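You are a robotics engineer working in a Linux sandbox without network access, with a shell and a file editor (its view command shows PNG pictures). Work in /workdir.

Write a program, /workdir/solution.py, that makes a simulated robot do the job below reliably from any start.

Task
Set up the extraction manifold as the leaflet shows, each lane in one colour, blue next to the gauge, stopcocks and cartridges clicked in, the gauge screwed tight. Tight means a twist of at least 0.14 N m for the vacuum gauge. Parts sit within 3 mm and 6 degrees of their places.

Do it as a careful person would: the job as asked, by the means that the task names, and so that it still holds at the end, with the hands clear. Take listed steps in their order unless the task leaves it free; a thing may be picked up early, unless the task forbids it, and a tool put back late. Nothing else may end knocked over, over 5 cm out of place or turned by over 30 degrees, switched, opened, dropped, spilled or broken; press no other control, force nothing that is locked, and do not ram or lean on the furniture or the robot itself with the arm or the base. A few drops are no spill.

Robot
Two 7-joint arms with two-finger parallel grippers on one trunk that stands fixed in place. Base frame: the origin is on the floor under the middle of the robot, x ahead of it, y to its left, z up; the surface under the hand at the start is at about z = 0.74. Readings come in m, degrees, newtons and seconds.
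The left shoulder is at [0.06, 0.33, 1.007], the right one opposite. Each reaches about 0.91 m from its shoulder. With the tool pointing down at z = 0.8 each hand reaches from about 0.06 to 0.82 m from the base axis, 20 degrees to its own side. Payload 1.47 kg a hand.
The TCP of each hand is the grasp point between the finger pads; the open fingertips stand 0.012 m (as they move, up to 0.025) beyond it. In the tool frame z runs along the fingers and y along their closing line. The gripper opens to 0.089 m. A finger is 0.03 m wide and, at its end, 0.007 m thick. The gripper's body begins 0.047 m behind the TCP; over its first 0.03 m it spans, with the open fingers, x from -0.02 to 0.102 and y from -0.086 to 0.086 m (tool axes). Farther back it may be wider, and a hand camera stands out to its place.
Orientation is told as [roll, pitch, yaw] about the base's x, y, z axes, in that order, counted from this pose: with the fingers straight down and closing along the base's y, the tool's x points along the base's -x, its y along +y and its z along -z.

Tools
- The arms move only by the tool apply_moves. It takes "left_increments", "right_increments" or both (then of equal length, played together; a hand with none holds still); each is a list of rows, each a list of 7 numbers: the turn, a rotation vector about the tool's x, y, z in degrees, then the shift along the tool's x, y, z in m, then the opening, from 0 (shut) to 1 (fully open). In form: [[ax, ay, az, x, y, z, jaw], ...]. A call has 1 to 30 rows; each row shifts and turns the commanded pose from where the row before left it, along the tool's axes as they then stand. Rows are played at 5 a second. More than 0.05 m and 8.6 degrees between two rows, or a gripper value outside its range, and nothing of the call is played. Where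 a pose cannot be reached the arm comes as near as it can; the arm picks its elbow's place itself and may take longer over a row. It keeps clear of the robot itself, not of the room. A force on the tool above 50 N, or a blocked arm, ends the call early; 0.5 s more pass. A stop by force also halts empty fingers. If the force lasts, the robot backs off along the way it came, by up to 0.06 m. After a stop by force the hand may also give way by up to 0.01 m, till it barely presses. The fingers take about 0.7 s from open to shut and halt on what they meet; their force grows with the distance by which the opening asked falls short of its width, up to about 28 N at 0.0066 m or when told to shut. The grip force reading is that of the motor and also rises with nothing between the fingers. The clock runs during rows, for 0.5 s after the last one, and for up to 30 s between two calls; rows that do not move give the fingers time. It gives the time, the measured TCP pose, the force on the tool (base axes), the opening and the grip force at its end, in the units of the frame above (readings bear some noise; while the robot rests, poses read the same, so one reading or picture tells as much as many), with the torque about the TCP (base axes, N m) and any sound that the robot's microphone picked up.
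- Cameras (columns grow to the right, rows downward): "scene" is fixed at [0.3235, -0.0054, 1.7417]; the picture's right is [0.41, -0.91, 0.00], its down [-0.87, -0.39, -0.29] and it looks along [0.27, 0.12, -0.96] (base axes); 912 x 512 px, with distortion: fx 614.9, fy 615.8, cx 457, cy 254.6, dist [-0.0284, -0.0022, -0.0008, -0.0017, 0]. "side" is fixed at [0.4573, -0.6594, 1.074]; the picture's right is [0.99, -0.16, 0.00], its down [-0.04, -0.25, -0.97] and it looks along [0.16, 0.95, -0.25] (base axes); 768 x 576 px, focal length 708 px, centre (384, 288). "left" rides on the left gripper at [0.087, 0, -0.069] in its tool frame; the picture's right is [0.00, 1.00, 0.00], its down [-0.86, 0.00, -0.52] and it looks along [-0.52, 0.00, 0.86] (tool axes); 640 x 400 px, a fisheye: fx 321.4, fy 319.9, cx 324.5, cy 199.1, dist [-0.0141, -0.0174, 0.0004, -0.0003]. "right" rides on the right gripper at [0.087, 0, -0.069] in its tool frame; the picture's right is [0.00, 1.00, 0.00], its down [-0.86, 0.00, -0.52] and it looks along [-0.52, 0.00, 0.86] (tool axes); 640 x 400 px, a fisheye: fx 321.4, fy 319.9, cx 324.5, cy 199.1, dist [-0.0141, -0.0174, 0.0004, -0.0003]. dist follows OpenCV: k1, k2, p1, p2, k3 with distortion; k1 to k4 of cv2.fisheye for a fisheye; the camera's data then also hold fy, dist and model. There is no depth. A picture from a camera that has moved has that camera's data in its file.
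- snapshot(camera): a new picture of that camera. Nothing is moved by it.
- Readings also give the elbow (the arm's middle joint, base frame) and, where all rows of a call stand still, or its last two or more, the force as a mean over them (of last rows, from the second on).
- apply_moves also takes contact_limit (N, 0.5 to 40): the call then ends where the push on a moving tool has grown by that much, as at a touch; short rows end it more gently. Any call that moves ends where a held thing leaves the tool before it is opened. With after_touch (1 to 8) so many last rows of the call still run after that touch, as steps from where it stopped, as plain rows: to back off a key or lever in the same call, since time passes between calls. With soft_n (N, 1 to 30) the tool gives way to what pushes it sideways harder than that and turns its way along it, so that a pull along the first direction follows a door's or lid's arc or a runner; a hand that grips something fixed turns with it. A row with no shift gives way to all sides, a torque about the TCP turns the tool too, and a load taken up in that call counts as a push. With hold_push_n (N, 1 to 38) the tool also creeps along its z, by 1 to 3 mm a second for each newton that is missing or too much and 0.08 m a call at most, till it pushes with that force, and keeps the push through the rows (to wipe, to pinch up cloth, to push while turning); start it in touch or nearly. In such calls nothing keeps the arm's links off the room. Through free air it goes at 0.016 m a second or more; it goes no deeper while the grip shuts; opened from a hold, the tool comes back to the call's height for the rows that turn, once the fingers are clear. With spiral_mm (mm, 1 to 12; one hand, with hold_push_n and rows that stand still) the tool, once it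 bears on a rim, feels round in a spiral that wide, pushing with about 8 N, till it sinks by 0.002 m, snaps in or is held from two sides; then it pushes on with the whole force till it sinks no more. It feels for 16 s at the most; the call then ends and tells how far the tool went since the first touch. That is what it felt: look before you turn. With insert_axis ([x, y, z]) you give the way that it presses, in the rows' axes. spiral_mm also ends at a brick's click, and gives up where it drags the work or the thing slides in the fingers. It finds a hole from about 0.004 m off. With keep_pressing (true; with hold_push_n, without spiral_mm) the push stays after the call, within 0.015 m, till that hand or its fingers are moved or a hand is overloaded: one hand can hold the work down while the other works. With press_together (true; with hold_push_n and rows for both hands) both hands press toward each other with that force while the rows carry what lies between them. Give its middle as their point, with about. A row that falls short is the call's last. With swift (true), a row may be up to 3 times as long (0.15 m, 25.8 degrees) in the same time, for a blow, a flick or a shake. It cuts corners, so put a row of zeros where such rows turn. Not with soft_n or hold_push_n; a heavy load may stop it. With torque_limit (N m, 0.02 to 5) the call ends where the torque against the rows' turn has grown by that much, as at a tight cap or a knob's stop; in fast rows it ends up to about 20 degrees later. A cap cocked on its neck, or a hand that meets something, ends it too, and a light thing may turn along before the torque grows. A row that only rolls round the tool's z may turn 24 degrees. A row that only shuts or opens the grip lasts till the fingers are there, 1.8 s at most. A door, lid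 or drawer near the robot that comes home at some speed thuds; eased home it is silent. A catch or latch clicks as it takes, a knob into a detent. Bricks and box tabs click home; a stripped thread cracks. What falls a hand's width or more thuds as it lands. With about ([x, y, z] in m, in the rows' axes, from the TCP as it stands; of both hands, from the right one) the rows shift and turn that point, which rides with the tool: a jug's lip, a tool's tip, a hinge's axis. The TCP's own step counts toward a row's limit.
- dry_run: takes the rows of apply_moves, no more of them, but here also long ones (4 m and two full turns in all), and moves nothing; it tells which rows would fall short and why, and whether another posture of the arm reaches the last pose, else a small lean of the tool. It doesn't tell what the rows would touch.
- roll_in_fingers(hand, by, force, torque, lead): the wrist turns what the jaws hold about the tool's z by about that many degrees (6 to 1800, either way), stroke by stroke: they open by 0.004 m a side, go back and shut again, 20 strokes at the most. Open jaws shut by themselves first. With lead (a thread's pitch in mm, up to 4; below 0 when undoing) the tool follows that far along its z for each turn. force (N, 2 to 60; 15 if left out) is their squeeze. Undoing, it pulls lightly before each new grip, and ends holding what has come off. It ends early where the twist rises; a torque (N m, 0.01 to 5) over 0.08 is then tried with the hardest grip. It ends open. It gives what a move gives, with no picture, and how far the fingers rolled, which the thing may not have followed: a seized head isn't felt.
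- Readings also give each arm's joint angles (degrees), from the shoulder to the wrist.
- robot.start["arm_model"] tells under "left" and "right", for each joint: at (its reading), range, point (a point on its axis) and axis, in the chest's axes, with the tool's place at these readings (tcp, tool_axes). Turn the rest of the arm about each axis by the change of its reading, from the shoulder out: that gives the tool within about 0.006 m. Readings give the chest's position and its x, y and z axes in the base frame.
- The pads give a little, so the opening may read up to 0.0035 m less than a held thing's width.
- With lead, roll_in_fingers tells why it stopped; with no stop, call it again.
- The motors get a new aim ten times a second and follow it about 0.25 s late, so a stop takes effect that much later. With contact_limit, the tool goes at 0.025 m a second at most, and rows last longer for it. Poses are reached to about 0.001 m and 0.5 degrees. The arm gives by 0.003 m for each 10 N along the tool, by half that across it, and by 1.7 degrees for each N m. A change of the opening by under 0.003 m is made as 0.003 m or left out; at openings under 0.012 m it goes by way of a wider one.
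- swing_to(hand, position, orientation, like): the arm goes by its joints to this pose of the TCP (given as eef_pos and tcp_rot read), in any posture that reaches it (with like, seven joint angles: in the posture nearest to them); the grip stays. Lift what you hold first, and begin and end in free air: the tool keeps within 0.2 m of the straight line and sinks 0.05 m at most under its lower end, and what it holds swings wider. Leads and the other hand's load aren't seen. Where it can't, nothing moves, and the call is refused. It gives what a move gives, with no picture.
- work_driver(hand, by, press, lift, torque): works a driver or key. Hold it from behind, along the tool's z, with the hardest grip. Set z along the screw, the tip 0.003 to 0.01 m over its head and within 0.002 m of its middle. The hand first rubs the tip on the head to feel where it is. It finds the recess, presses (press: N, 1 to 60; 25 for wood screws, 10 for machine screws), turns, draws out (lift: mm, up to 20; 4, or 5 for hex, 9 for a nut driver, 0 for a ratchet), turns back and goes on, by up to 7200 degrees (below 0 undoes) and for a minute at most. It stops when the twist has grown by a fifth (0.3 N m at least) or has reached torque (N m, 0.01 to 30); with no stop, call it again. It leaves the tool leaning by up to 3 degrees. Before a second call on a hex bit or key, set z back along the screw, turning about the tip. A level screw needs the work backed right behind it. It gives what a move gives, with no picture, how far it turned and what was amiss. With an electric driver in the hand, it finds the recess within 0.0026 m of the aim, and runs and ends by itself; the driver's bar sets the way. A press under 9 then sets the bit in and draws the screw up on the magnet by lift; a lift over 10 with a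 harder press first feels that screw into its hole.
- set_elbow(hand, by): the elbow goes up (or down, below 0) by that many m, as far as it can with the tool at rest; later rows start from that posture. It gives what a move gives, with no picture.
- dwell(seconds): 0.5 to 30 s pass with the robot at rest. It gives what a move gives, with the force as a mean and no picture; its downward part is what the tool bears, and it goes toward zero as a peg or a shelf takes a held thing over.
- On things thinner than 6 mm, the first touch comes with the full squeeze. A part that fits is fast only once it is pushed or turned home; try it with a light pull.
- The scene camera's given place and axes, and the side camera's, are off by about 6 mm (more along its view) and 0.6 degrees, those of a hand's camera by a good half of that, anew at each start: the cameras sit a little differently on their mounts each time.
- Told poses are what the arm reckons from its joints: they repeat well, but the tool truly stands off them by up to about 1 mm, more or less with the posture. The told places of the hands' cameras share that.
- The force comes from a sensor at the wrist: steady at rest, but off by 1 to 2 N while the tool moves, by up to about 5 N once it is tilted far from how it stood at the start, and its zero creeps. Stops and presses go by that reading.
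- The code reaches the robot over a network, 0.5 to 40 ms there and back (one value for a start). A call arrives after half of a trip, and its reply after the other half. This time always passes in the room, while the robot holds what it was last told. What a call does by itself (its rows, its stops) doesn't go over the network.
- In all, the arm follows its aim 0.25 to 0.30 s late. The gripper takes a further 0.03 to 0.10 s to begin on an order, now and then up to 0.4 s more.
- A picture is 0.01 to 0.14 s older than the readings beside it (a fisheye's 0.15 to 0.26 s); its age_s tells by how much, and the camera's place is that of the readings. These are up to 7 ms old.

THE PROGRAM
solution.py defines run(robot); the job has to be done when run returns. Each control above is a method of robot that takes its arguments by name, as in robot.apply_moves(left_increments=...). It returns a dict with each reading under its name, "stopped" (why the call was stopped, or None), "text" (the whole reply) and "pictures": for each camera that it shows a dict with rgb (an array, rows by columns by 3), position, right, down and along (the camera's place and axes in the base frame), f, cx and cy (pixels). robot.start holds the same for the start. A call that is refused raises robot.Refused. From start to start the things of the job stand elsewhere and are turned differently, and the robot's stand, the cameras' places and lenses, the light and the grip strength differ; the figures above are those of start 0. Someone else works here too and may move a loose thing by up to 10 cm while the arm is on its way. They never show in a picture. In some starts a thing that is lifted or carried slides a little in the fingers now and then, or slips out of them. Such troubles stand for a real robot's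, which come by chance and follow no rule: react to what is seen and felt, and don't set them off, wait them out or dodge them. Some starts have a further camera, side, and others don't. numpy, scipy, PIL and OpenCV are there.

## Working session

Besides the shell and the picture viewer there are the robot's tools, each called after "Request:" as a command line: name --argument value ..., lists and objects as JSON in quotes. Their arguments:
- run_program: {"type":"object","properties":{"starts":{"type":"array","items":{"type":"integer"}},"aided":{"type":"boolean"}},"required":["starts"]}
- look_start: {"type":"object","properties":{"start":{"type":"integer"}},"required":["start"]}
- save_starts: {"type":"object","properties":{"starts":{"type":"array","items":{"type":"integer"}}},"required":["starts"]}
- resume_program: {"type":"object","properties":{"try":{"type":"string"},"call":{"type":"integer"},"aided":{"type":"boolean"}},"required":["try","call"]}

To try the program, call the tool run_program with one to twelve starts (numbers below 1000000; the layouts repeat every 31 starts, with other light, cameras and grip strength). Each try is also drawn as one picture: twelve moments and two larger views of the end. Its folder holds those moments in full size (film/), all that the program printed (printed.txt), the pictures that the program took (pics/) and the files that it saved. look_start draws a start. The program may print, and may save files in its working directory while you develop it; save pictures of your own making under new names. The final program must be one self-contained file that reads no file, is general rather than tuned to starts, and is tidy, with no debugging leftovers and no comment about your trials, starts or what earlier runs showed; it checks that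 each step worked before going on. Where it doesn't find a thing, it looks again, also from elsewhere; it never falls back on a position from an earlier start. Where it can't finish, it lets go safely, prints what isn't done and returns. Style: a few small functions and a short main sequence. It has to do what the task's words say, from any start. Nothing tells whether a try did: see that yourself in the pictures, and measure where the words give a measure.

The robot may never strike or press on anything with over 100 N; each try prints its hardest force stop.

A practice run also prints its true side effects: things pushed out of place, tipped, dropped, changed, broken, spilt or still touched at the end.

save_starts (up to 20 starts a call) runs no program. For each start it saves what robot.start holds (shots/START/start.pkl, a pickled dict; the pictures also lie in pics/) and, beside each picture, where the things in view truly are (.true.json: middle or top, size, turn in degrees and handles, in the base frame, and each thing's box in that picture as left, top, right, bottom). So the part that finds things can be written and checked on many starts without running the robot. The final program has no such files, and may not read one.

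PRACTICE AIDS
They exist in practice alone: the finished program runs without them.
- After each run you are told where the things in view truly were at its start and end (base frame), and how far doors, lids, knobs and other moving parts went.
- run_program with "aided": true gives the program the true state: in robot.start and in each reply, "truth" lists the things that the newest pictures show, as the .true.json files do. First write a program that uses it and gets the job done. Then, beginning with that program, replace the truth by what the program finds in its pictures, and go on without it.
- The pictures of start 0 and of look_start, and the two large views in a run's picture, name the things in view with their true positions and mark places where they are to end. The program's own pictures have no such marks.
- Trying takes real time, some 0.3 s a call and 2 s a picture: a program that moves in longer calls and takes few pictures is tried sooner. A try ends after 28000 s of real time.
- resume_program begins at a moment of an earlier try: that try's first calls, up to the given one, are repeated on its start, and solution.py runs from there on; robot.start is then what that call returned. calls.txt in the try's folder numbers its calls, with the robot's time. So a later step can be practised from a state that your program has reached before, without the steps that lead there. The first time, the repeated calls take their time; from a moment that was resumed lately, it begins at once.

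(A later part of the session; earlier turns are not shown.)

```bash
cd /workdir; cat src/g_task.py
```

```text
# ---------------------------------------------------------------- picking up and putting down

def seats(bench, thing):
    """The poses in which a thing may be fitted, and their costs. A tube may be left to slide down the last bit."""
    spins = np.zeros(1) if thing.kind in ('rack', 'lid') else np.arange(0, 360, 5 if thing.lying else 15)
    spins, short = grid(spins, [0, 15] if thing.kind == 'tube' else [0])
    costs = short / 3 + (0 if thing.twist is None else np.abs(wrap(spins + thing.twist - HANDLES)) / 60)
    return bench.tank.pose @ seat(thing.kind, thing.colour) @ shift(z=short) @ turn('z', spins), costs


def clearings(bench, arm, thing, reserved=()):
    """The poses in which a thing may be put down on a free part of the bench, and their costs."""
    relief = Relief(bench.backdrop, [t for t in (bench.tray, bench.tank, *bench.loose, *reserved) if t is not thing])
    yaws = np.arange(0, 360, 20)
    if thing.kind not in PARTS:
        return pose(free_spot(relief, [arm], thing.middle, 115)) @ turn('z', yaws), 0
    spot = free_spot(relief, bench.hands(arm), thing.middle, 55)
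    yaw, roll = grid(yaws, [0] if thing.lying else np.arange(0, 360, 15))
    lying = pose([*spot[:2], 0]) @ turn('z', yaw) @ laid(thing.kind, TABLE) @ shift(z=-KINDS[thing.kind].top / 2)
    heading, tilt = (yaw + 180, 60) if thing.kind == 'tube' else (yaw, 0)  # a tube has to be gripped from its open end
    regrasp = [effort(hand, aimed(spot + [0, 0, 0.026], heading, tilt), 0.03, relief) for hand in bench.hands(arm)]
    return lying @ turn('z', roll), np.abs(wrap(heading)) / 60 + np.min(regrasp, 0)


def plan_for(bench, arm, thing, reserved):
    """An arm and a grasp for a thing. If it is in the way or can't be fitted with any grasp, also where it is to go."""
    relief, options = bench.relief([thing]), []
    for aside, (extra, hand) in itertools.product((False, True), zip((0, 5), bench.hands(arm))):
        extra += REGRASP * (aside and not reserved)
        if (thing.kind != 'gauge' if aside else not reserved) and all(extra < plan.cost for _, plan, _ in options):
            goals = clearings(bench, hand, thing, reserved) if aside else seats(bench, thing)
            plan = choose_grasp(hand, thing, goals, relief, not aside)
            options.append((hand, plan._replace(cost=plan.cost + extra), goals if aside else None))
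    return min(options, key=lambda option: option[1].cost)


def draw_tray(bench, arm, way):
    """Presses on the tray with shut fingers, draws it a short way along the bench, and looks it over anew."""
    before, relief = bench.tray.pose, bench.relief([bench.tray])
    x, y, heading = grid(np.arange(-100, 101, 10), np.arange(-40, 41, 10), range(0, 360, 30))
    tools = aimed((before @ shift(x, y, 22))[:, :3, 3] + [0, 0, fingertip(0)], heading)
    lever = np.abs(np.cross(tools[:, :3, 3] - before[:3, 3], way / norm(way))[:, 2])
    cost = effort(arm, tools, 0, relief) + effort(arm, pose(way) @ tools, 0, Relief(bench.backdrop, bench.manifold()))
    tool = tools[np.argmin(cost + detour(arm, tools) + 200 * lever)]
    if np.isinf(cost.min()):
        raise Trouble('there is no room for the fingers on the tray')
    hover(bench, arm, Plan(tool, 0, 0, 0))
    arm.move(shift(z=-3) @ tool, step=0.005, contact_limit=3)
    log('on tray', (arm.tool - tool)[:3, 3] / MM, way, carry(inv(before), tool[:3, 3]))  #dev
    if arm.tool[2, 3] < tool[2, 3] + 3 * MM:
        arm.rest(3, hold_push_n=8, keep_pressing=True)
        arm.move(pose(way) @ arm.tool, step=0.003, hold_push_n=8)
    rise(arm, relief)
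    bench.survey()
    bench.sweep(arm)
    bench.tray_drawn += (bench.tray.pose - before)[:3, 3]
    log('tray drawn', bench.tray_drawn, bearing(bench.tray.pose[:3, 0]) - bearing(before[:3, 0]))  #dev


def make_room(bench, arm, thing, reserved):
    """Draws the tray aside, or moves a neighbour, if that makes a part much easier to grip. Returns whether it did."""
    def meets(one, things, margin=3, backdrop=0 * bench.backdrop):
        return Relief(backdrop, things).above(carry(one.pose, outline(one)) * [1, 1, 0] + [0, 0, TABLE], margin).min() < -5 * MM

    def cost_with(tray, others):
        trial = copy.copy(bench)
        trial.tray, trial.loose = tray, others
        may_lean = bench.fumbled == str(thing) and thing.lying and meets(thing, [tray, *others], 9)
        return plan_for(trial, arm, thing, reserved)[1].cost + 2 * REGRASP * may_lean

    others = [t for t in bench.loose if t is not thing]
    options = [(cost_with(bench.tray, others), None)]
    stowed = [t for t in others if level_under(t.middle, [bench.tray]) > TABLE]
    beside = [t for t in others if t not in stowed]
    fixed = [thing, *bench.manifold(), *(t for t in beside if t.kind not in PARTS)]
    for angle, length in itertools.product(range(0, 360, 45), (0.02, 0.036) if level_under(thing.middle, [bench.tray]) == TABLE else ()):
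        way = length * rotation('z', angle + bearing(bench.tray.pose[:3, 0]))[:, 0]
        tray, *riding = [replace(t, pose=pose(way) @ t.pose) for t in (bench.tray, *stowed)]
        if norm(bench.tray_drawn + way) < 0.038 and not meets(tray, fixed, 3, bench.backdrop):
            extra = 8 + 100 * length + sum((2 if t.lying else 20) * meets(tray, [t]) for t in beside)
            options.append((cost_with(tray, riding + beside) + extra, functools.partial(draw_tray, bench, arm, way)))
    for other in others:
        if other.kind in PARTS and apart(other.middle, thing.middle) < 0.1 and not reserved:
            extra = REGRASP + plan_for(bench, arm, other, [thing])[1].cost
            options.append((cost_with(bench.tray, [t for t in others if t is not other]) + extra,
                            functools.partial(pick, bench, arm, other.kind, other.colour, [thing])))
    least, remedy = min(options, key=lambda option: option[0])
    log('make room', thing, options[0][0], least, remedy and remedy.args[2:4], len(options), check=thing)  #dev
    bench.fumbled = None
    if remedy:
        remedy()
    return bool(remedy)


def hover(bench, arm, plan):
    bench.use(arm).gap = plan.gap
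    relief, points = bench.relief(), np.vstack([arm.points, hand_points(round(plan.gap, 3))])
    travel(arm, relief.lifted(plan.tool[None], points, 0.05)[0], relief)


def grip(bench, arm, thing, plan):
    """Comes down on a thing, grips it, and lifts it clear."""
    relief, touch = bench.relief([thing]), thing.lying and plan.gap < 0.04
    arm.gap, bench.fumbled = plan.gap, str(thing)
    arm.missed.append(plan.tool)
    arm.move(pose([0, 0, arm.tool[2, 3] - plan.tool[2, 3]]) @ plan.tool)
    arm.move(shift(z=-2 if touch else 0.5) @ plan.tool, step=0.005, contact_limit=2.5 if touch else 4)
    log('descended', (arm.tool - plan.tool)[:3, 3] / MM, arm.reply['stopped'])  #dev
    if arm.tool[2, 3] > plan.tool[2, 3] + 3 * MM:
        raise Trouble(f'the fingers met something on their way to {thing}')
    if arm.grip(0) < (KINDS[thing.kind].width - 4.5) * MM:
        raise Trouble(f'the fingers missed {thing}')
    log('gripped', thing, float(arm.read('grip_width')), plan.width, plan.gap)  #dev
    bench.loose.remove(thing)
    bench.fumbled, arm.missed = None, []
    held = inv(arm.tool) @ thing.pose
    held[1, 3] = (inv(plan.tool) @ thing.pose)[1, 3]  # the fingers centre it
    arm.load, arm.taken = replace(thing, pose=held), plan
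    rise(arm, relief)
    if thing.kind == 'stopcock' and thing.lying and arm.read('grip_width') < 0.016 < plan.width:
        held[1, 3], arm.load.twist = 0, 180  # the squeeze has rolled its handle upward
        arm.taken = plan._replace(width=0.013)
    log('lifted', float(arm.read('grip_width')), check=replace(arm.load, pose=arm.tool @ held))  #dev


def put_down(bench, arm, tool):
    """Lowers the load to a tool pose, or until it rests, and lets go."""
    relief = bench.relief()
    travel(arm, relief.lifted(tool[None], arm.points)[0], relief)
    arm.move(shift(z=-20) @ tool, step=0.005, contact_limit=3)
    bench.loose.append(replace(arm.load, pose=tool @ arm.load.pose))
    log('put down', (arm.tool - tool)[:3, 3] / MM, check=bench.loose[-1])  #dev
    let_go(bench, arm)


def let_go(bench, arm):
    """Opens the fingers a little and draws the hand up."""
    if arm.gap == 0:
        width = max(arm.read('grip_width') + MM, arm.taken.width if arm.load else 0.013)
        arm.load = None
        arm.grip(width + RELEASE)
    rise(arm, bench.relief())


def pick(bench, arm, kind, colour, reserved=()):
    """Looks at a thing from close above and picks it up. Returns the arm that holds it, or None if it was set aside."""
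    for looks in range(8):
        thing = bench.find(arm, kind, colour)
        arm, plan, goals = plan_for(bench, arm, thing, reserved)
        awkward = kind in PARTS and (plan.cost > REGRASP or bench.fumbled == str(thing))
        if awkward and looks and make_room(bench, arm, thing, reserved):
            continue
        if np.isinf(plan.cost) or awkward and not looks:
            log('awkward', thing, plan.cost, check=thing)  #dev
            sides = np.abs(wrap(np.arange(0, 360, 15) - 90 * looks)) / 20
            bench.confirm(bench.look_at(bench.use(arm), thing.middle, costs=sides), thing)
            continue
        hover(bench, arm, plan)
        hidden = bench.relief([thing]).hides(thing.middle, arm.tool[None])[0]
        seen = bench.confirm(arm.look(), thing)
        log('hover', thing, plan.cost, hidden, seen and (seen.score, (seen.middle - thing.middle) / MM, seen.twist), check=seen)  #dev
        if hidden and not seen:
            bench.loose.append(seen := thing)
        if not seen:
            continue
        hand, closer, goals = plan_for(bench, arm, seen, reserved)
        if np.isinf(closer.cost):
            continue
        log('plan', hand.name, closer.cost, 'aside' if goals else 'direct', closer.gap, closer.tool[:3, 0].round(1), closer.tool[:3, 2].round(1))  #dev
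        way = inv(plan.tool) @ closer.tool
        if hand is not arm or norm(way[:3, 3]) > 0.025 or np.trace(way[:3, :3]) < 2.7:
            if looks < 2 or apart(seen.middle, thing.middle) > 5 * MM:
                continue
            hover(bench, hand, closer)
        grip(bench, hand, seen, closer)
        if not goals:
            return hand
        return put_down(bench, hand, placing(hand, hand.load.pose, closer.width, goals, bench.relief())[0])
    raise Trouble(f'{Thing(kind, colour)} could not be picked up')


def take(bench, arm, thing):
    """Picks a thing up with a grip that lets it be fitted. Returns the arm that holds it."""
    for _ in range(4):
        if hand := pick(bench, arm, thing.kind, thing.colour):
            return hand
    raise Trouble(f'there is no good grip for {thing}')


# ---------------------------------------------------------------- fitting

def seat_pose(bench, arm):
    """The easiest tool pose with which the load sits in its seat."""
    tool, cost = placing(arm, arm.load.pose, arm.taken.width, seats(bench, arm.load), bench.relief())
    if np.isinf(cost):
        raise Trouble(f'the seat of {arm.load} cannot be reached')
    return tool


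def check_hold(arm, view):
    """Measures how the rack or the lid hangs in the fingers. One that has slid hangs askew, and has to be gripped anew."""
    T = arm.tool @ arm.load.pose
    seen, _, agreeing = adjust(sightings(view, lanes_of(arm.load.kind), T, 0.015), T, 5 * MM)
    log('in hand', agreeing, (inv(T) @ seen)[:3, 3] / MM, wrap(bearing(seen[:3, 0]) - bearing(T[:3, 0])))  #dev
    if agreeing > 1:
        arm.load.pose = inv(arm.tool) @ seen
        if apart(seen[:3, 3], T[:3, 3]) > 2.5 * MM or abs(wrap(bearing(seen[:3, 0]) - bearing(T[:3, 0]))) > 2:
            raise Trouble(f'{arm.load} has slid in the fingers')


def lower(arm, tool, entry, spiral):
    """Lowers the load into its seat with a light push, feeling for the hole if it meets the rim. True if it is in."""
    def short():
        log('  lower', (arm.tool - tool)[:3, 3] / MM, arm.reply['stopped'], arm.read('ft_force'), arm.heard, check=replace(arm.load, pose=arm.tool @ arm.load.pose))  #dev
        return (arm.tool[2, 3] - tool[2, 3]) / MM

    def push(force):
        arm.move(shift(z=-6) @ tool, step=0.002 if entry < 20 else 0.004, contact_limit=force)
        return short()

    arm.rest(1)
    arm.move(shift(z=entry + 7) @ tool, step=0.005, contact_limit=4)
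    touch, slack = push(4), max(4.5, entry / 4)
    if touch < 2.5 or push(9) < max(slack, min(touch - 1.5, 7)):
        return True
    if spiral:
        arm.rest(hold_push_n=8, spiral_mm=spiral, insert_axis=(-arm.tool[2, :3]).tolist())
    return short() < slack + 0.5 or 'snap' in arm.heard


def insert(bench, arm):
    """Carries the load to the manifold and sets it into its seat."""
    thing, large = arm.load, arm.load.kind in ('rack', 'lid')
    by_rim = thing.kind == 'cartridge' and thing.pose[2, 2] < -0.7  # held so, it would creep in the fingers in a spiral
    bench.left.heard = bench.right.heard = ''
    for radius in (2.5, 4.5):
        view = bench.measure(arm, thing.kind, posture(arm.side, seat_pose(bench, arm)[None])[0][0])
        if large:
            check_hold(arm, view)
        tool, relief = seat_pose(bench, arm), bench.relief()
        travel(arm, relief.lifted(tool[None], arm.points)[0], relief)
        for sideways in (0, 1.8, -1.8) if by_rim else (0,):
            if lower(arm, tool @ shift(y=sideways), KINDS[thing.kind].entry, 0 if large or by_rim else radius):
                return
        rise(arm, relief)
    raise Trouble(f'{thing} does not go into its seat')


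def click(bench, arm):
    """Presses the gripped part home. Returns whether it has been heard to click."""
    for force in (24, 32):
        arm.move(shift(z=-force / 2) @ arm.tool, step=0.001, contact_limit=force)
        log('press', arm.tool[:3, 3], arm.reply['stopped'], arm.read('ft_force'), arm.heard)  #dev
        if 'snap' in bench.left.heard + bench.right.heard:
            return True


def regrip(bench, arm, depth, headings, spins=0, costs=0):
    """Grips the thing that was fitted last from above, so that it can be turned by a spin. Returns which way it took."""
    thing = bench.manifold()[-1]
    width = KINDS[thing.kind].width * MM
    gap = width + RELEASE + 0.004 * (thing.kind == 'cartridge')
    start = aimed(thing.at(KINDS[thing.kind].top - depth + fingertip(width) / MM), headings)
    end = start @ turn('z', -spins)
    relief = Relief(bench.backdrop, bench.manifold()[:-1])
    winding = np.abs(posture(arm.side, end)[0] - posture(arm.side, start)[0]).max(-1) > np.abs(spins) + 20
    k = np.argmin(costs + effort(arm, start, gap, relief) + effort(arm, end, gap, relief) + 50 * winding + detour(arm, start))
    arm.gap = gap
    travel(arm, shift(z=depth + 20) @ start[k], bench.relief())
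    arm.rest(1)
    arm.move(start[k], step=0.005, contact_limit=4)
    if arm.tool[2, 3] > start[k, 2, 3] + 4 * MM or not -0.003 < arm.grip(0) - width < 0.005:
        raise Trouble(f'the fingers missed {thing}')
    return k


def turn_handle(bench, arm, thing):
    """Turns a stopcock that rests in its port till its handle points to the front. Ends with it gripped."""
    for _ in range(6):
        view = bench.inspect(arm, thing, [thing.twist])
        if not view:
            raise Trouble(f'{thing} does not stand in its port')
        yaw, under = bearing(bench.tank.pose[:3, 0]), moved(inv(seat('stopcock', thing.colour)), bench.stack(thing.colour)[:1])
        twist, facing = find_handle(view, bench.manifold()[-1], under), bearing(arm.tool[:3, 0]) - yaw
        log('handle', thing.twist, twist, facing, check=(seen := replace(bench.manifold()[-1], twist=twist)))  #dev
        askew = abs(wrap(twist - facing))
        if askew > 50:
            thing.twist = facing + 100
            continue
        thing.twist = twist
        off = wrap(HANDLES - thing.twist)
        skew, spin = grid([0, -10, 10, 180], np.array([off, off / 2]))
        k = regrip(bench, arm, 16, yaw + thing.twist + skew, spin, np.minimum(np.abs(skew), 10) / 10 + 20 * (spin != off))
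        log('turn', skew[k], spin[k], float(arm.read('grip_width')), check=seen)  #dev
        if abs(spin[k]) > 1.5:
            arm.move(arm.tool @ turn('z', -spin[k]))
            thing.twist += spin[k]
        if abs(off) < 10 and spin[k] == off and askew < 36:
            return
        let_go(bench, arm)
    raise Trouble(f'the handle of {thing} could not be turned')


def tighten(arm):
    """Screws the gripped gauge on. Returns whether it got tight."""
    arm.load, arm.gap = None, 0.05
    for _ in range(4):
        stopped = arm.call('roll_in_fingers', hand=arm.name, by=720, force=25, torque=0.2, lead=1.0)
        log('roll', stopped, arm.tool[:3, 3])  #dev
        if stopped:
            return 'torque asked' in stopped


def fasten(bench, arm, thing):
    """Screws or clicks a thing home that rests in its seat, and lets go of it."""
    if thing.kind == 'stopcock':
        let_go(bench, arm)
        turn_handle(bench, arm, thing)
    elif thing.kind in ('gauge', 'cartridge') and not arm.load:
        regrip(bench, arm, 16, np.arange(0, 360, 15))
    if thing.kind == 'gauge' and not tighten(arm) or thing.kind in ('stopcock', 'cartridge') and not click(bench, arm):
        raise Trouble(f'{thing} does not hold fast')
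    let_go(bench, arm)


def fit(bench, thing, again):
    """Fetches a thing, fits it, and looks whether it is in place."""
    arm = bench.use(bench.left if thing.kind in ('rack', 'lid') else bench.right)
    if not (again and bench.inspect(arm, thing)):
        below = Thing('stopcock', thing.colour, twist=HANDLES)
        if again and thing.kind == 'cartridge' and not bench.inspect(arm, below):
            fit(bench, below, False)
        arm = take(bench, arm, thing)
        insert(bench, arm)
        if thing.kind == 'stopcock':
            thing.twist = bearing((inv(bench.tank.pose) @ arm.tool @ arm.load.pose)[:3, 0]) + (arm.load.twist or 0)
        bench.fitted.append(replace(thing, pose=seat(thing.kind, thing.colour)))
    fasten(bench, arm, thing)
    if not bench.inspect(arm, thing, [HANDLES] if thing.kind == 'stopcock' else (-90, 90)):
        raise Trouble(f'{thing} is not in its place')
    log('FITTED', thing, check=bench.manifold()[-1])  #dev


# ---------------------------------------------------------------- moving the tank

def work_poses(tank):
    """Sets of tool poses of which one each is needed at the tank: upright over both ends, level from both sides."""
    yaw = bearing(tank[:3, 0])
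    upright = [aimed(carry(tank, [x, 0, 0.17]), yaw + np.arange(0, 360, 90)) for x in (-0.074, 0.137)]
    level = [aimed(carry(tank, [x, 0, 0.136]), yaw + side + np.arange(-21, 22, 14), 90) @ shift(z=-19)
             for x in (-0.04, 0.04) for side in (-90, 90)]
    return np.array(upright + level)


def tank_route(bench, movable):
    """The cost and the stops of a way, of one or two straight legs, on which the tank gets to where it is best worked on."""
    T, relief, body = bench.tank.pose, bench.relief([bench.tank, *movable]), outline(bench.tank)
    x, y = grid(np.arange(0.36 - T[0, 3], 0.1, 0.015), np.arange(-0.3, 0.3, 0.015))
    here, ways = np.zeros(3), np.stack([x, y, 0 * x], -1)

    def free(shifts, margin):
        return relief.clearance(pose(shifts) @ T, body, margin) > 0

    def crowding(shifts):
        parts = Relief(bench.backdrop, [t for t in bench.loose if t.kind in PARTS[1:]])
        return sum(parts.clearance(pose(shifts) @ T, body * [1, 1, 0], margin) < 0 for margin in (36, 48, 60, 72))

    def straight(a, b):
        line = np.linspace(a, b, 25)
        return np.all(free(line, 6) | (norm(line, axis=-1) < 0.012))

    ways = np.vstack([here, ways[free(ways, 9)]])
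    tools = pose(ways)[:, None, None] @ work_poses(T)
    strain = np.minimum(*(posture(side, tools.reshape(-1, 4, 4))[1] + 2 * (side > 0) for side in (-1, 1)))
    cost = strain.reshape(tools.shape[:3]).min(-1).clip(0, 20).sum(-1) / 2
    cost += 30 * np.maximum(apart(ways + T[:3, 3], shoulder(-1)) - 0.56, 0) + 2 * ~free(ways, 30) + 2 * crowding(ways)
    cost += 60 * np.maximum(apart(ways + T[:3, 3], shoulder(1)) - 0.6, 0) + 3 * norm(ways, axis=-1) + 3 * ways.any(-1)
    corners = [way for way in ways[1::5] if straight(here, way)]
    for k in np.argsort(cost):
        goal = ways[k]
        for via in [here] + sorted(corners, key=lambda via: norm(via) + norm(goal - via))[:30]:
            if straight(via, goal):
                log('tank goal', len(movable), via, goal + T[:3, 3], cost[k], cost[0])  #dev
                return cost[k], [stop for stop in (via, goal) if stop.any()]


def clear_route(bench):
    """Chooses the tank's way. Where that pays, it sets aside what lies there."""
    lid = [t for t in bench.loose if t.kind == 'lid']
    choices = [[], lid, lid + [t for t in bench.loose if t.lying]]
    costs, routes = zip(*(tank_route(bench, movable) for movable in choices))
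    k = np.argmin(np.add(costs, (0, 4, 12)))
    lane = [replace(bench.tank, pose=pose(way) @ bench.tank.pose)
            for a, b in itertools.pairwise([np.zeros(3), *routes[k]]) for way in np.linspace(a, b, 60)]
    in_the_way = [t for t in choices[k] if Relief(bench.backdrop, lane).above(carry(t.pose, outline(t)) * [1, 1, 0], 9).min() < -0.83]
    for thing in in_the_way:
        pick(bench, bench.left, thing.kind, thing.colour, lane)
    return clear_route(bench) if in_the_way else routes[k]


def bring_near(bench, thing, again):
    """Draws the tank by one of its long walls to where both arms reach it."""
    arm = bench.use(bench.left)
    route = clear_route(bench)
    if not route:
        return
    bench.measure(arm)
    T, relief, gap = bench.tank.pose, bench.relief(), 0.019
    side, heading, tilt = grid([-1, 1], [0, 180], [-20, -10, 0, 10, 20])
    walls = carry(T, np.outer(side, [0, 0.0386, 0]) + [0, 0, 0.085])
    tools = aimed(walls, bearing(T[:3, 0]) + heading, tilt) @ shift(z=-8)
    cost = effort(arm, tools, gap, relief) + sum(posture(arm.side, pose(way) @ tools)[1] for way in route)
    cost += np.abs(tilt) / 5 + detour(arm, tools) - 3 * side * (T[:3, 1] @ route[0]) / norm(route[0])
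    tool, arm.gap = tools[np.argmin(cost)], gap
    travel(arm, relief.lifted(tool[None], arm.points)[0], relief)
    arm.rest(1)
    arm.move(tool, step=0.005, contact_limit=4)
    if arm.tool[2, 3] > tool[2, 3] + 5 * MM or not 0.004 < arm.grip(0) < 0.01:
        raise Trouble('the fingers missed the wall of the tank')
    start = arm.tool
    arm.move(shift(z=5) @ start)  # this takes most of the weight off its feet
    for a, b in itertools.pairwise([np.zeros(3)] + route):
        arm.move(pose(b - a) @ arm.tool, step=0.012)
        log('drag', (arm.tool - pose(b) @ start)[:3, 3] / MM, arm.read('ft_force'), arm.read('grip_width'), arm.reply['stopped'])  #dev
    arm.move(shift(z=-5) @ arm.tool, step=0.002)
    bench.tank.pose = pose((arm.tool - start)[:3, 3] * [1, 1, 0]) @ T
    let_go(bench, arm)
    bench.measure(arm)


# ---------------------------------------------------------------- the job

def get_bearings(bench, thing, again):
    """Finds everything, and measures how the left hand's camera and the scene camera sit."""
    bench.survey()
    rack = bench.find(bench.left, 'rack', None)
    T = bench.calibrate(bench.left, rack.pose)
    bench.survey()
    if apart(bench.find(bench.left, 'rack', None).middle, rack.middle) > 3 * MM:
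        raise Trouble('the rack has been moved meanwhile')
    bench.scene_error = (rack.pose - T)[:3, 3] * [1, 1, 0]
    for known in (bench.tank, bench.tray, *bench.loose):
        known.pose = pose(-bench.scene_error) @ known.pose


def find_small_parts(bench, thing, again):
    """Measures how the right hand's camera sits, and looks over the tray with it."""
    bench.calibrate(bench.use(bench.right), bench.tank.pose @ seat('rack'))
    bench.sweep(bench.right)


def make_safe(bench):
    """Puts down what the hands hold, lets go, and takes the arms out of the way."""
    for arm in (bench.left, bench.right):
        if arm.load:
            rise(arm, bench.relief())
            tool, cost = arm.taken.tool, np.inf
            if arm.load.kind in PARTS:
                goals = clearings(bench, arm, replace(arm.load, pose=tool @ arm.load.pose))
                aside, cost = placing(arm, arm.load.pose, arm.taken.width, goals, bench.relief())
            put_down(bench, arm, aside if cost < 12 else tool)
        let_go(bench, arm)
        bench.park(arm)


def work(bench, steps):
    """Runs the steps and strikes them off. After trouble it makes all safe, looks at the bench anew, and tries again."""
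    failures, troubled = Counter(), False
    while steps:
        checkpoint(bench, steps)  #dev
        step, thing = steps[0]
        try:
            if troubled:
                make_safe(bench)
                bench.survey()
            step(bench, thing, failures[thing] > 0)
            troubled, _ = False, steps.pop(0)
        except Trouble as trouble:
            print(f'Trouble: {trouble}.')
            log('TROUBLE', trouble)  #dev
            troubled, failures[thing] = True, failures[thing] + 1
            if failures[thing] == 7:
                return
            if failures[thing] == 3 and step is fit:  # others of its kind may be in its way, so they go first
                steps.insert(sum(getattr(other, 'kind', None) == thing.kind for _, other in steps) - 1, steps.pop(0))


def job():
    def each(kind, colours=LANES):
        return [(fit, Thing(kind, colour, twist=HANDLES if kind == 'stopcock' else None)) for colour in colours]

    inner_first = sorted(LANES, key=lambda colour: abs(LANES[colour]))  # there is little room beside the knob
    return [(get_bearings, 'finding the things'), (fit, Thing('rack')), (bring_near, 'moving the tank'),
            (find_small_parts, 'finding the small parts'), *each('tube'), (fit, Thing('lid')), (fit, Thing('gauge')),
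            *each('stopcock', inner_first), *each('cartridge')]


def run(robot):
    bench, steps = Bench(robot), job()
    work(bench, steps)
    if steps:
        print('Gave up. Not fitted:', ', '.join(str(thing) for step, thing in steps if step is fit))
    else:
        print('The manifold is set up.')
    try:
        make_safe(bench)
    except Trouble as trouble:
        print(f'The arms stay where they are: {trouble}.')
```

```bash
cd /workdir; cat src/a_models.py src/b_vision.py src/c_find.py
```

```text
"""Sets up the extraction manifold: rack, tubes, lid, gauge, stopcocks and cartridges.

Poses are 4 x 4 matrices in the base frame. Each thing is described as a few convex solids. It is found by drawing
those solids as a camera would see them and matching the drawing with the picture. The same solids make up a relief
of the bench, against which grasps and ways are checked.
"""
import copy
import functools
import itertools
from collections import Counter, namedtuple
from dataclasses import dataclass, replace

import cv2
import numpy as np
from numpy.linalg import inv, norm
from scipy.optimize import least_squares
from scipy.spatial.transform import Rotation

MM = 0.001
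TABLE, TRAY_TOP = 0.74, 0.762
CORNER = np.array([0.15, -0.6])  # the near right corner of the part of the bench that is looked at
LANES = {'blue': 73, 'green': 35, 'yellow': -35, 'red': -73}  # mm along the tank, toward the gauge
HUES = {'blue': (225, 0.53), 'green': (126, 0.35), 'yellow': (41, 0.63), 'red': (0, 0.57)}  # hue, saturation
HANDLES = -90  # where the stopcocks' handles are to point, in the tank's frame
TONES = {'light': 1, 'pale': 0.3, 'none': 0, 'dark': -1}
SHADES = {'body': -0.06, 'flank': 0.02, 'lit': 0.15}  # of a stopcock and its white handle

# In mm. Of all kinds: the height of the top, the width in the grip, the height of the seat over the bench, and how
# far above its seat the thing meets the rim. Of the small parts also: the middle of the colour, where the part is
# held when it lies, and its height in the tray.
Kind = namedtuple('Kind', 'top width seat entry band waist stowed', defaults=(0, 0, 0))
KINDS = {
    'rack': Kind(76, 18, 10, 85),
    'tube': Kind(68, 16, 14, 36, 59, 56, 6),
    'lid': Kind(56, 22, 80, 15),
    'gauge': Kind(36, 42, 102, 7),
    'stopcock': Kind(24, 13, 118.5, 7, 10, 17.5, 22),
    'cartridge': Kind(64, 15, 142.5, 8, 41, 32, 12),
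}
PARTS = ('tube', 'stopcock', 'cartridge')


class Trouble(Exception):
    """Something did not go as planned."""


# ---------------------------------------------------------------- geometry

def pose(position=(0, 0, 0), axes=np.eye(3)):
    T = np.zeros((*np.broadcast_shapes(np.shape(position)[:-1], np.shape(axes)[:-2]), 4, 4))
    T[..., :3, :3], T[..., :3, 3], T[..., 3, 3] = axes, position, 1
    return T


def shift(x=0, y=0, z=0):
    """A shift in mm."""
    return pose(np.stack(np.broadcast_arrays(x, y, z), -1) * MM)


def rotation(axis, degrees):
    i, j = {'x': (1, 2), 'y': (2, 0), 'z': (0, 1)}[axis]
    R = np.tile(np.eye(3), (*np.shape(degrees), 1, 1))
    R[..., i, i] = R[..., j, j] = np.cos(np.radians(degrees))
    R[..., j, i] = np.sin(np.radians(degrees))
    R[..., i, j] = -R[..., j, i]
    return R


def turn(axis, degrees):
    return pose(axes=rotation(axis, degrees))


def flat(x, y, z, yaw):
    return pose([x, y, z], rotation('z', yaw))


def carry(T, points):
    return np.asarray(points) @ T[:3, :3].T + T[:3, 3]


def bearing(v):
    return np.degrees(np.arctan2(v[..., 1], v[..., 0]))


def wrap(degrees):
    return (degrees + 180) % 360 - 180


def apart(p, q):
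    """The distance between two points, seen from above."""
    return norm(np.asarray(p)[..., :2] - np.asarray(q)[..., :2], axis=-1)


# ---------------------------------------------------------------- shapes (mm)

def rod(paint, z0, z1, radius, x=0, y=0):
    a = np.linspace(0, 2 * np.pi, 24, endpoint=False)
    return paint, MM * np.array([[x + radius * np.cos(t), y + radius * np.sin(t), z] for z in (z0, z1) for t in a])


def box(paint, xs, ys, zs):
    return paint, MM * np.array(list(itertools.product(xs, ys, zs)))


def moved(T, solids):
    return [(paint, carry(T, points)) for paint, points in solids]


def ring(colour):
    return [rod(colour, 38.6, 38.8, 13.4, LANES[colour]), rod('none', 38.8, 39, 9.6, LANES[colour])]


def port(colour):
    return [rod(colour, 30.5, 38, 7.5, LANES[colour])]


HANDLE = [box('light', (6.4, 10), (-3, 3), (6, 12)), box('light', (10, 13.2), (-1.6, 1.6), (2.5, 15.5))]
BRASS = [box('yellow', (99, 147), (-8, 8), (48, 68)), box('yellow', (121.3, 127.7), (9, 33), (54, 59)),
         rod('yellow', 68, 101, 7, 137), rod('yellow', 101, 111, 3.5, 137)]
FEET = [rod('dark', 1, 1.5, 6.5, x, y) for x in (-87, 87) for y in (-30.5, 30.5)]
WALLS = [box(None, (-99, 99), (s * 35, s * 42), (0, 95)) for s in (-1, 1)]
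WALLS += [box(None, (s * 92, s * 99), (-42, 42), (0, 95)) for s in (-1, 1)]


@functools.cache
def shape(kind, colour=None):
    """The solids of a thing, with z up as it is fitted and x toward the gauge. Those without paint aren't drawn."""
    if kind == 'stopcock':
        return [rod(colour, -7, 0, 2), rod(colour, 0, 16, 6.5), rod(colour, 16, 24, 5.2)]
    if kind == 'cartridge':
        return [rod('light', -6, 0, 2), rod('light', 0, 22.5, 7.5), rod(colour, 22.5, 59.5, 7.5),
                rod('light', 59.5, 62.5, 7.5), rod('light', 62.5, 64, 9.5), rod('none', 64, 64.1, 6.3)]
    if kind == 'tube':
        return [rod('pale', 2, 52, 8), rod(colour, 52, 66, 8), rod('light', 66, 68, 8), rod('pale', 68, 68.1, 6.7)]
    if kind == 'gauge':
        return [rod(None, 0, 12, 8), rod('dark', 12, 35.8, 21), rod('light', 35.8, 36, 19.5)]
    if kind == 'rack':
        return [box(None, (-91.5, 91.5), (-33.5, 33.5), (0, 4)), box('light', (-91.5, 91.5), (-23, 23), (36.5, 38.5)),
                *sum(map(ring, LANES), []), rod(None, 40, 76, 9)]
    if kind == 'lid':
        return [box(None, (-102, 102), (-44, 44), (0, 30)), box('light', (-102, 102), (-44, 44), (29, 30)),
                *sum(map(port, LANES), []), rod('dark', 36, 56, 11)]
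    if kind == 'tank':
        return BRASS + FEET + WALLS
    return [box('slate', (-116.5, 116.5), (-56.5, 56.5), (0, 22)), rod(None, 22, 31, 4, -85), rod(None, 22, 31, 4, 85)]


@dataclass(eq=False)
class Thing:
    kind: str
    colour: str = None
    pose: np.ndarray = None
    score: float = 0  # how well it matched the picture
    twist: float = None  # where a stopcock's handle points, about its own z

    def __str__(self):
        return f'the {self.colour} {self.kind}' if self.colour else f'the {self.kind}'

    @property
    def solids(self):
        solids = shape(self.kind, self.colour)
        if self.kind == 'tube' and self.lying:  # it stands out from the tray by its brightness, from the bench by its hue
            return [rod('light' if self.pose[2, 3] > TRAY_TOP else 'white', 2, 52, 7), *solids[1:]]
        return solids + ([] if self.twist is None else moved(turn('z', self.twist), HANDLE))

    @property
    def lying(self):
        return abs(self.pose[2, 2]) < 0.5

    @property
    def middle(self):
        return self.at(KINDS[self.kind].band if self.kind in PARTS else 30)

    def at(self, height):
        return carry(self.pose, [0, 0, height * MM])


# ---------------------------------------------------------------- seeing

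Match = namedtuple('Match', 'score pose weight')  # how well a drawing fits (up to 1), where, and how much it explains


class View:
    """One picture and the pose of its camera (x to the right, y down, z along the view)."""

    def __init__(self, picture, camera):
        self.picture, self.camera, self.eye, self.layers, self.patches = picture, camera, camera[:3, 3], {}, {}
        rgb = picture['rgb'].astype(np.float32)
        bench = cv2.remap(rgb, self.grid((0.3, -0.45), (50, 90), TABLE, 0.01), None, cv2.INTER_NEAREST)
        lit = bench[bench.min(-1) > 45]
        tint = np.median(lit, 0) if len(lit) else 140
        self.rgb = cv2.GaussianBlur(rgb * 140 / tint, (0, 0), 0.6)  # the bench comes out a neutral grey

    def pixels(self, points):
        pic, k = self.picture, self.picture['dist']
        x, y, z = np.moveaxis((points - self.eye) @ self.camera[:3, :3], -1, 0)
        if pic['model'] == 'fisheye':
            r = np.hypot(x, y) + 1e-9
            t = np.arctan2(r, z)
            gain = t * np.polyval([*k[3::-1], 1], np.minimum(t, 1.3) ** 2) / r
            u, v = x * gain, y * gain
        else:
            x, y = x / z, y / z
            rr = x * x + y * y
            gain = np.polyval([k[4], k[1], k[0], 1], rr)
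            u = x * gain + 2 * k[2] * x * y + k[3] * (rr + 2 * x * x)
            v = y * gain + 2 * k[3] * x * y + k[2] * (rr + 2 * y * y)
        return np.stack([pic['f'] * u + pic['cx'], pic['fy'] * v + pic['cy']], -1)

    def shows(self, points):
        where = self.pixels(points)
        return np.all((where > 5) & (where < np.subtract(self.rgb.shape[1::-1], 5)))

    def onto(self, points, z):
        """Where the rays through these points meet the level z."""
        ray = np.asarray(points) - self.eye
        return self.eye + ray * (z - self.eye[2]) / np.minimum(ray[..., 2:], -0.01)

    def layer(self, name):
        """How much each pixel looks like a paint, from 0 to 1; 'tone' and 'shade' are its brightness."""
        if name not in self.layers:
            top = self.rgb.max(-1)
            if name == 'tone':
                layer = np.log(self.rgb.mean(-1) + 8) / 0.3
            elif name == 'shade':
                layer = np.log(self.rgb.min(-1) + 8) / 10
            elif name == 'slate':
                blue = cv2.GaussianBlur(self.rgb @ np.float32([-0.7, -0.3, 1]) / (top + 20), (0, 0), 1)
                layer = np.clip((blue - 0.025) / 0.035, 0, 1) * (top > 30)
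            elif name == 'paper':
                layer = cv2.GaussianBlur(self.rgb @ np.float32([1, -1, 0]) / (top + 20), (0, 0), 2) > 0.07
            elif name == 'white':  # against the green of the bench it comes out reddish
                red = cv2.GaussianBlur(self.rgb @ np.float32([1, -1, 0]) / (top + 20), (0, 0), 0.7)
                layer = np.clip(np.minimum(red - 0.02, 0.22 - red) / 0.04, 0, 1)
                layer = cv2.morphologyEx(layer, cv2.MORPH_CLOSE, np.ones((9, 9)))
            else:
                hue, strength = HUES[name]
                off = np.abs(wrap(cv2.cvtColor(self.rgb, cv2.COLOR_RGB2HSV)[..., 0] - hue))
                saturation = (top - self.rgb.min(-1)) / (top + 20) / strength
                layer = np.clip((saturation - 0.3) / 0.35, 0, 1) * np.clip(((40 if name == 'green' else 22) - off) / 8, 0, 1)
            self.layers[name] = layer.astype(np.float32)
        return self.layers[name]

    def erase(self, name, solids):
        """Takes solids that are accounted for out of a layer."""
        for _, points in solids:
            outline = cv2.convexHull(np.int32(self.pixels(points)))
            cv2.fillConvexPoly(self.layer(name), outline, 0)
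            cv2.polylines(self.layer(name), [outline], True, 0, 3)
        self.patches.pop(name, None)

    def grid(self, corner, size, z, step):
        """The pixels of a grid on the level z, whose columns run along x and rows along y."""
        x, y = np.meshgrid(corner[0] + step * np.arange(size[0]), corner[1] + step * np.arange(size[1]))
        return self.pixels(np.stack([x, y, np.full_like(x, z)], -1)).astype(np.float32)

    def from_above(self, names, *grid):
        where = self.grid(*grid)
        return [cv2.remap(self.layer(name), where, None, cv2.INTER_LINEAR) for name in names]

    def bench(self):
        return self.grid(CORNER, (560, 840), TRAY_TOP, 1.5 * MM)

    def spots(self, colour, z, least=20, most=1700):
        """The middles of the patches of a colour (of so many mm²), taken to lie on the level z."""
        if colour not in self.patches:
            mask = cv2.remap(self.layer(colour), self.bench, None, cv2.INTER_LINEAR) > 0.3
            _, _, stats, middles = cv2.connectedComponentsWithStats(mask.astype(np.uint8))
            self.patches[colour] = sorted(zip(1.5 ** 2 * stats[1:, 4], map(tuple, CORNER + 1.5 * MM * middles[1:])))
        return [self.onto([*m, TRAY_TOP], z) for area, m in self.patches[colour][::-1] if least < area < most]


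def edges(image):
    return np.tanh((cv2.GaussianBlur(image, (0, 0), 1) - cv2.GaussianBlur(image, (0, 0), 4)) / 0.15)


def summit(values):
    """Where a parabola through three values has its top, counted from the middle one."""
    a, b, c = values
    return np.clip(0.5 * (a - c) / min(a - 2 * b + c, -1e-9), -1, 1)


def match(view, solids, T, reach, step, floor=0.0):
    """Slides a drawing of the solids, cut off at the floor, over the picture to where it fits best."""
    placed = [(paint, np.maximum(points, [-9, -9, floor])) for paint, points in moved(T, solids) if paint]
    placed.sort(key=lambda solid: -norm(solid[1].mean(0) - view.eye))
    z = np.mean([points[:, 2].mean() for _, points in placed])
    outlines = [(paint, view.onto(points, z)[:, :2]) for paint, points in placed]
    extent = np.vstack([outline for _, outline in outlines])
    corner = extent.min(0) - 8 * step
    size = np.minimum(np.ptp(extent, axis=0) / step + 17, 600).astype(int)
    names = sorted({'tone' if paint in TONES else 'shade' if paint in SHADES else paint for paint, _ in placed})
    pad = int(reach / step) + 1
    fit, full = 0, 1e-9
    for name, patch in zip(names, view.from_above(names, corner - pad * step, size + 2 * pad, z, step)):
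        drawing = np.zeros(size[::-1], np.float32)
        for paint, outline in outlines:
            value = {'tone': TONES, 'shade': SHADES}.get(name, {name: 1}).get(paint, 0)
            cv2.fillConvexPoly(drawing, cv2.convexHull(np.int32((outline - corner) / step * 16)), value, cv2.LINE_8, 4)
        drawing, weight = edges(drawing), 0.4 if name == 'tone' else 1
        fit = fit + weight * cv2.matchTemplate(edges(patch), drawing, cv2.TM_CCORR)
        full += weight * np.sum(drawing ** 2)
    row, col = np.add(np.unravel_index(fit[1:-1, 1:-1].argmax(), (2 * pad - 1,) * 2), 1)
    slide = np.array([col + summit(fit[row, col - 1:col + 2]), row + summit(fit[row - 1:row + 2, col])]) - pad
    weight = fit[row, col] / np.sqrt(full) * step / (view.eye[2] - z)
    return Match(fit[row, col] / full, pose([*slide * step, 0]) @ T, weight)


def best(matches):
    return max(matches, key=lambda m: m.score, default=Match(0, None, 0))


def swivel(view, solids, T, degrees, step, floor=0.0):
    """Improves a pose by turning it about the vertical, in steps that are halved from the given one."""
    found = match(view, solids, T, 5 * step, step, floor)
    for angle in degrees / np.array([1, 2, 4, 8]):
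        middle = pose(carry(found.pose, np.vstack([points for _, points in solids]).mean(0)))
        tries = middle @ turn('z', [-angle, angle]) @ inv(middle) @ found.pose
        found = best([found] + [match(view, solids, T, 3 * step, step, floor) for T in tries])
    return found


def sightings(view, marks, T, reach):
    """For each mark that is clearly seen: its middle on the thing, and its ray in the camera's frame."""
    seen = []
    for mark in marks:
        rough = match(view, mark, T, reach, 0.7 * MM)
        found = match(view, mark, rough.pose, 1.5 * MM, 0.4 * MM)
        middle = np.mean([points.mean(0) for _, points in mark], 0)
        if max(rough.score, found.score) > (0.3 if mark[0][0] == 'dark' else 0.4) and view.shows(carry(found.pose, middle)):
            ray = carry(inv(view.camera) @ found.pose, middle)
            seen.append((view, middle, ray / norm(ray)))
    return seen


def adjust(seen, T, height_doubt=0.5 * MM, mount_doubt=1e-4):
    """Fits a level thing's pose, and a correction of the camera's mount, to sightings of its marks.

    Returns both, and how many sightings agree with them."""
    def unpack(x):
        return (shift(*x[:3]) @ T @ turn('z', x[3]),
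                pose(x[4:7] * MM, Rotation.from_rotvec(x[7:], degrees=True).as_matrix()))

    def misses(x):
        thing, mount = unpack(x)
        points = [carry(inv(view.camera @ mount) @ thing, middle) for view, middle, _ in seen]
        return np.reshape([p / norm(p) - ray for p, (_, _, ray) in zip(points, seen)], (-1, 3)) / 0.002

    doubts = np.array([30, 30, height_doubt / MM, 10, *np.multiply([3, 3, 5, 0.4, 0.4, 0.4], mount_doubt)])
    x = least_squares(lambda x: np.r_[misses(x * doubts).ravel(), x], np.zeros(10), loss='soft_l1').x * doubts
    return *unpack(x), int(np.sum(norm(misses(x), axis=-1) < 6))


# ---------------------------------------------------------------- finding things

def find_by_lanes(view, solids, step):
    """A thing with the four coloured lanes, guessed from each pair of patches that lie the right distance apart."""
    spots = {colour: view.spots(colour, TABLE + max(p[:, 2].mean() for paint, p in solids if paint == colour)) for colour in LANES}
    guesses = []
    for a, b in itertools.combinations(LANES, 2):
        for p, q in itertools.product(spots[a], spots[b]):
            if abs(apart(p, q) / MM - LANES[a] + LANES[b]) < 6:
                guesses.append(flat(*p[:2], TABLE, bearing(p - q)) @ shift(-LANES[a]))
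    found = best(match(view, solids, T, 4 * step, step) for T in guesses)
    return swivel(view, solids, found.pose, 3, step) if guesses else found


def find_by_brass(view, solids, step):
    """The tank, guessed from each brass-coloured patch."""
    guesses = [match(view, solids, flat(*p[:2], TABLE, yaw) @ shift(-127), 6 * step, step)
               for p in view.spots('yellow', TABLE + 0.07, 250, 6000) for yaw in range(0, 360, 10)]
    return best(swivel(view, solids, m.pose, 4, step) for m in sorted(guesses, key=lambda m: -m.score)[:4])


def find_tray(view, step):
    mask = cv2.remap(view.layer('slate'), view.bench, None, cv2.INTER_LINEAR) > 0.5
    mask = cv2.morphologyEx(mask.astype(np.uint8), cv2.MORPH_OPEN, np.ones((5, 5)))
    solids, guesses = shape('tray'), []
    for outline in cv2.findContours(mask, cv2.RETR_EXTERNAL, cv2.CHAIN_APPROX_SIMPLE)[0]:
        middle, (a, b), yaw = cv2.minAreaRect(outline)
        if a * b > 4500:
            T = flat(*CORNER + np.multiply(middle, 1.5 * MM), TABLE, yaw + 90 * (b > a))
            guesses.append(swivel(view, solids, match(view, solids, T, 0.03, step).pose, 4, step))
    return best(guesses)


def find_backdrop(view, things):
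    """A cautious relief of whatever large thing stands at the back of the bench, such as the leaflet."""
    for thing in things:
        view.erase('paper', moved(thing.pose, thing.solids))
    mask = view.from_above(['paper'], CORNER, Relief.SIZE, TABLE, Relief.CELL)[0] > 0.5
    mask = cv2.morphologyEx(mask.astype(np.uint8), cv2.MORPH_CLOSE, np.ones((7, 7)))
    mask = cv2.morphologyEx(mask, cv2.MORPH_OPEN, np.ones((25, 25)))
    mask[:, :int(0.4 / Relief.CELL)] = 0
    mask = cv2.morphologyEx(mask, cv2.MORPH_CLOSE, np.ones((61, 61)))
    return TABLE - 0.004 + np.minimum(2.4 * Relief.CELL * np.cumsum(mask, 1, np.float32), 0.35)


def level_under(point, supports):
    """The height of the surface below a point: the bench, or the top of one of the supports."""
    for support in supports:
        slab = support.solids[0][1]
        if np.all(np.abs(carry(inv(support.pose), point)[:2]) < slab[:, :2].max(0)):
            return support.pose[2, 3] + slab[:, 2].max()
    return TABLE


def laid(kind, floor):
    """The pose of a part that lies along x."""
    return pose([0, 0, floor + KINDS[kind].width / 2 * MM]) @ turn('y', 88 if kind == 'cartridge' else 90)


def stances(kind, floor):
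    """The ways in which a part may rest on a level, as poses over the origin, and how likely each is."""
    odds = (0.85 if floor == TRAY_TOP else 1) * (0.9 if kind == 'tube' else 1)
    ways = [(turn('z', yaw) @ laid(kind, floor), odds) for yaw in range(0, 360, 30)]
    if floor == TRAY_TOP:
        ways.append((pose([0, 0, TABLE + KINDS[kind].stowed * MM]), 1))  # in a hole
    if kind != 'stopcock':
        ways.append((pose([0, 0, floor + 6 * MM * (kind == 'cartridge')]), 0.96 if kind == 'tube' else 0.9))  # on its end
    return ways


def find_part(view, colour, kinds, spot, supports, step):
    """The part and the stance that explain a coloured patch best."""
    around = 0.025 * np.array([[0, 0, 0], [1, 0, 0], [-1, 0, 0], [0, 1, 0], [0, -1, 0]])
    floors = {round(level_under(view.onto(spot, z) + d, supports), 3) for z in (0.75, 0.8, 0.86) for d in around}
    guesses = []
    for kind, floor in itertools.product(kinds, floors):
        for stance, odds in stances(kind, floor):
            part = Thing(kind, colour, stance)
            T = pose(view.onto(spot, part.middle[2]) - part.middle) @ stance
            if abs(level_under(T[:3, 3], supports) - floor) < 0.03:
                part.score, part.pose, weight = match(view, part.solids, T, 10 * MM, 1.5 * step, floor)
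                if abs(level_under(part.at(KINDS[kind].top / 2), supports) - floor) < 0.002:
                    guesses.append((weight * odds, part, floor, odds))
    guesses.sort(key=lambda guess: -guess[0])
    finer = []
    for _, part, floor, odds in [g for kind in kinds for g in [g for g in guesses if g[1].kind == kind][:4]]:
        found = (swivel(view, part.solids, part.pose, 10, step, floor) if part.lying
                 else match(view, part.solids, part.pose, 3 * step, step, floor))
        finer.append((found.weight * odds, replace(part, pose=found.pose, score=found.score * odds)))
    return max(finer, key=lambda guess: guess[0], default=(0, Thing('tube')))[1]


def shaded(solids):
    return [('body', points) for _, points in solids]


def find_handle(view, stopcock, under=(), floor=0.0):
    """Where a stopcock's handle points. If it stands, brightness tells that best: colour fades next to the white."""
    def solids(twist):
        return moved(stopcock.pose, replace(stopcock, twist=twist).solids + list(under))

    def shades(twist):
        (_, knob), (_, lever) = moved(stopcock.pose @ turn('z', twist), HANDLE)
        return shaded(s for s in solids(twist) if s[0] in LANES) + [('flank', knob), ('flank', lever), ('lit', lever[1::2])]

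    def weight(drawing, step):
        return match(view, drawing, np.eye(4), 1.2 * MM, step * MM, floor).weight

    if stopcock.lying:
        return max((80, 180, 280), key=lambda twist: weight(solids(twist), 0.3))
    twists = np.arange(-10, 361, 10)
    if under:  # before the white lid, it takes the colours to tell on which side it is
        twists = max(range(0, 360, 20), key=lambda twist: weight(solids(twist), 0.8)) + np.arange(-40, 41, 10)
    weights = [weight(shades(twist), 0.3) for twist in twists]
    k = 1 + np.argmax(weights[1:-1])
    return twists[k] + 10 * summit(weights[k - 1:k + 2])


def find_parts(view, wanted, spots, supports, step):
    """The small parts at coloured spots. Each one found is taken out of the picture, so that those it touches show."""
    parts = []
    for colour, kinds in wanted.items():
        tried = []
        while fresh := [p for p in spots(colour) if all(apart(p, q) > 3 * MM for q in tried)]:
            tried.append(fresh[0])
            part = find_part(view, colour, kinds, fresh[0], supports, step)
            if part.score > 0.4:
                if part.kind == 'stopcock' and step < MM:
                    floor = level_under(part.middle, supports)
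                    part.twist = find_handle(view, part, floor=floor)
                    score, part.pose, _ = match(view, part.solids, part.pose, 1.2 * MM, 0.3 * MM, floor)
                    part.score = max(part.score, score)
                parts.append(part)
                view.erase(colour, moved(part.pose, part.solids))
    return parts
```

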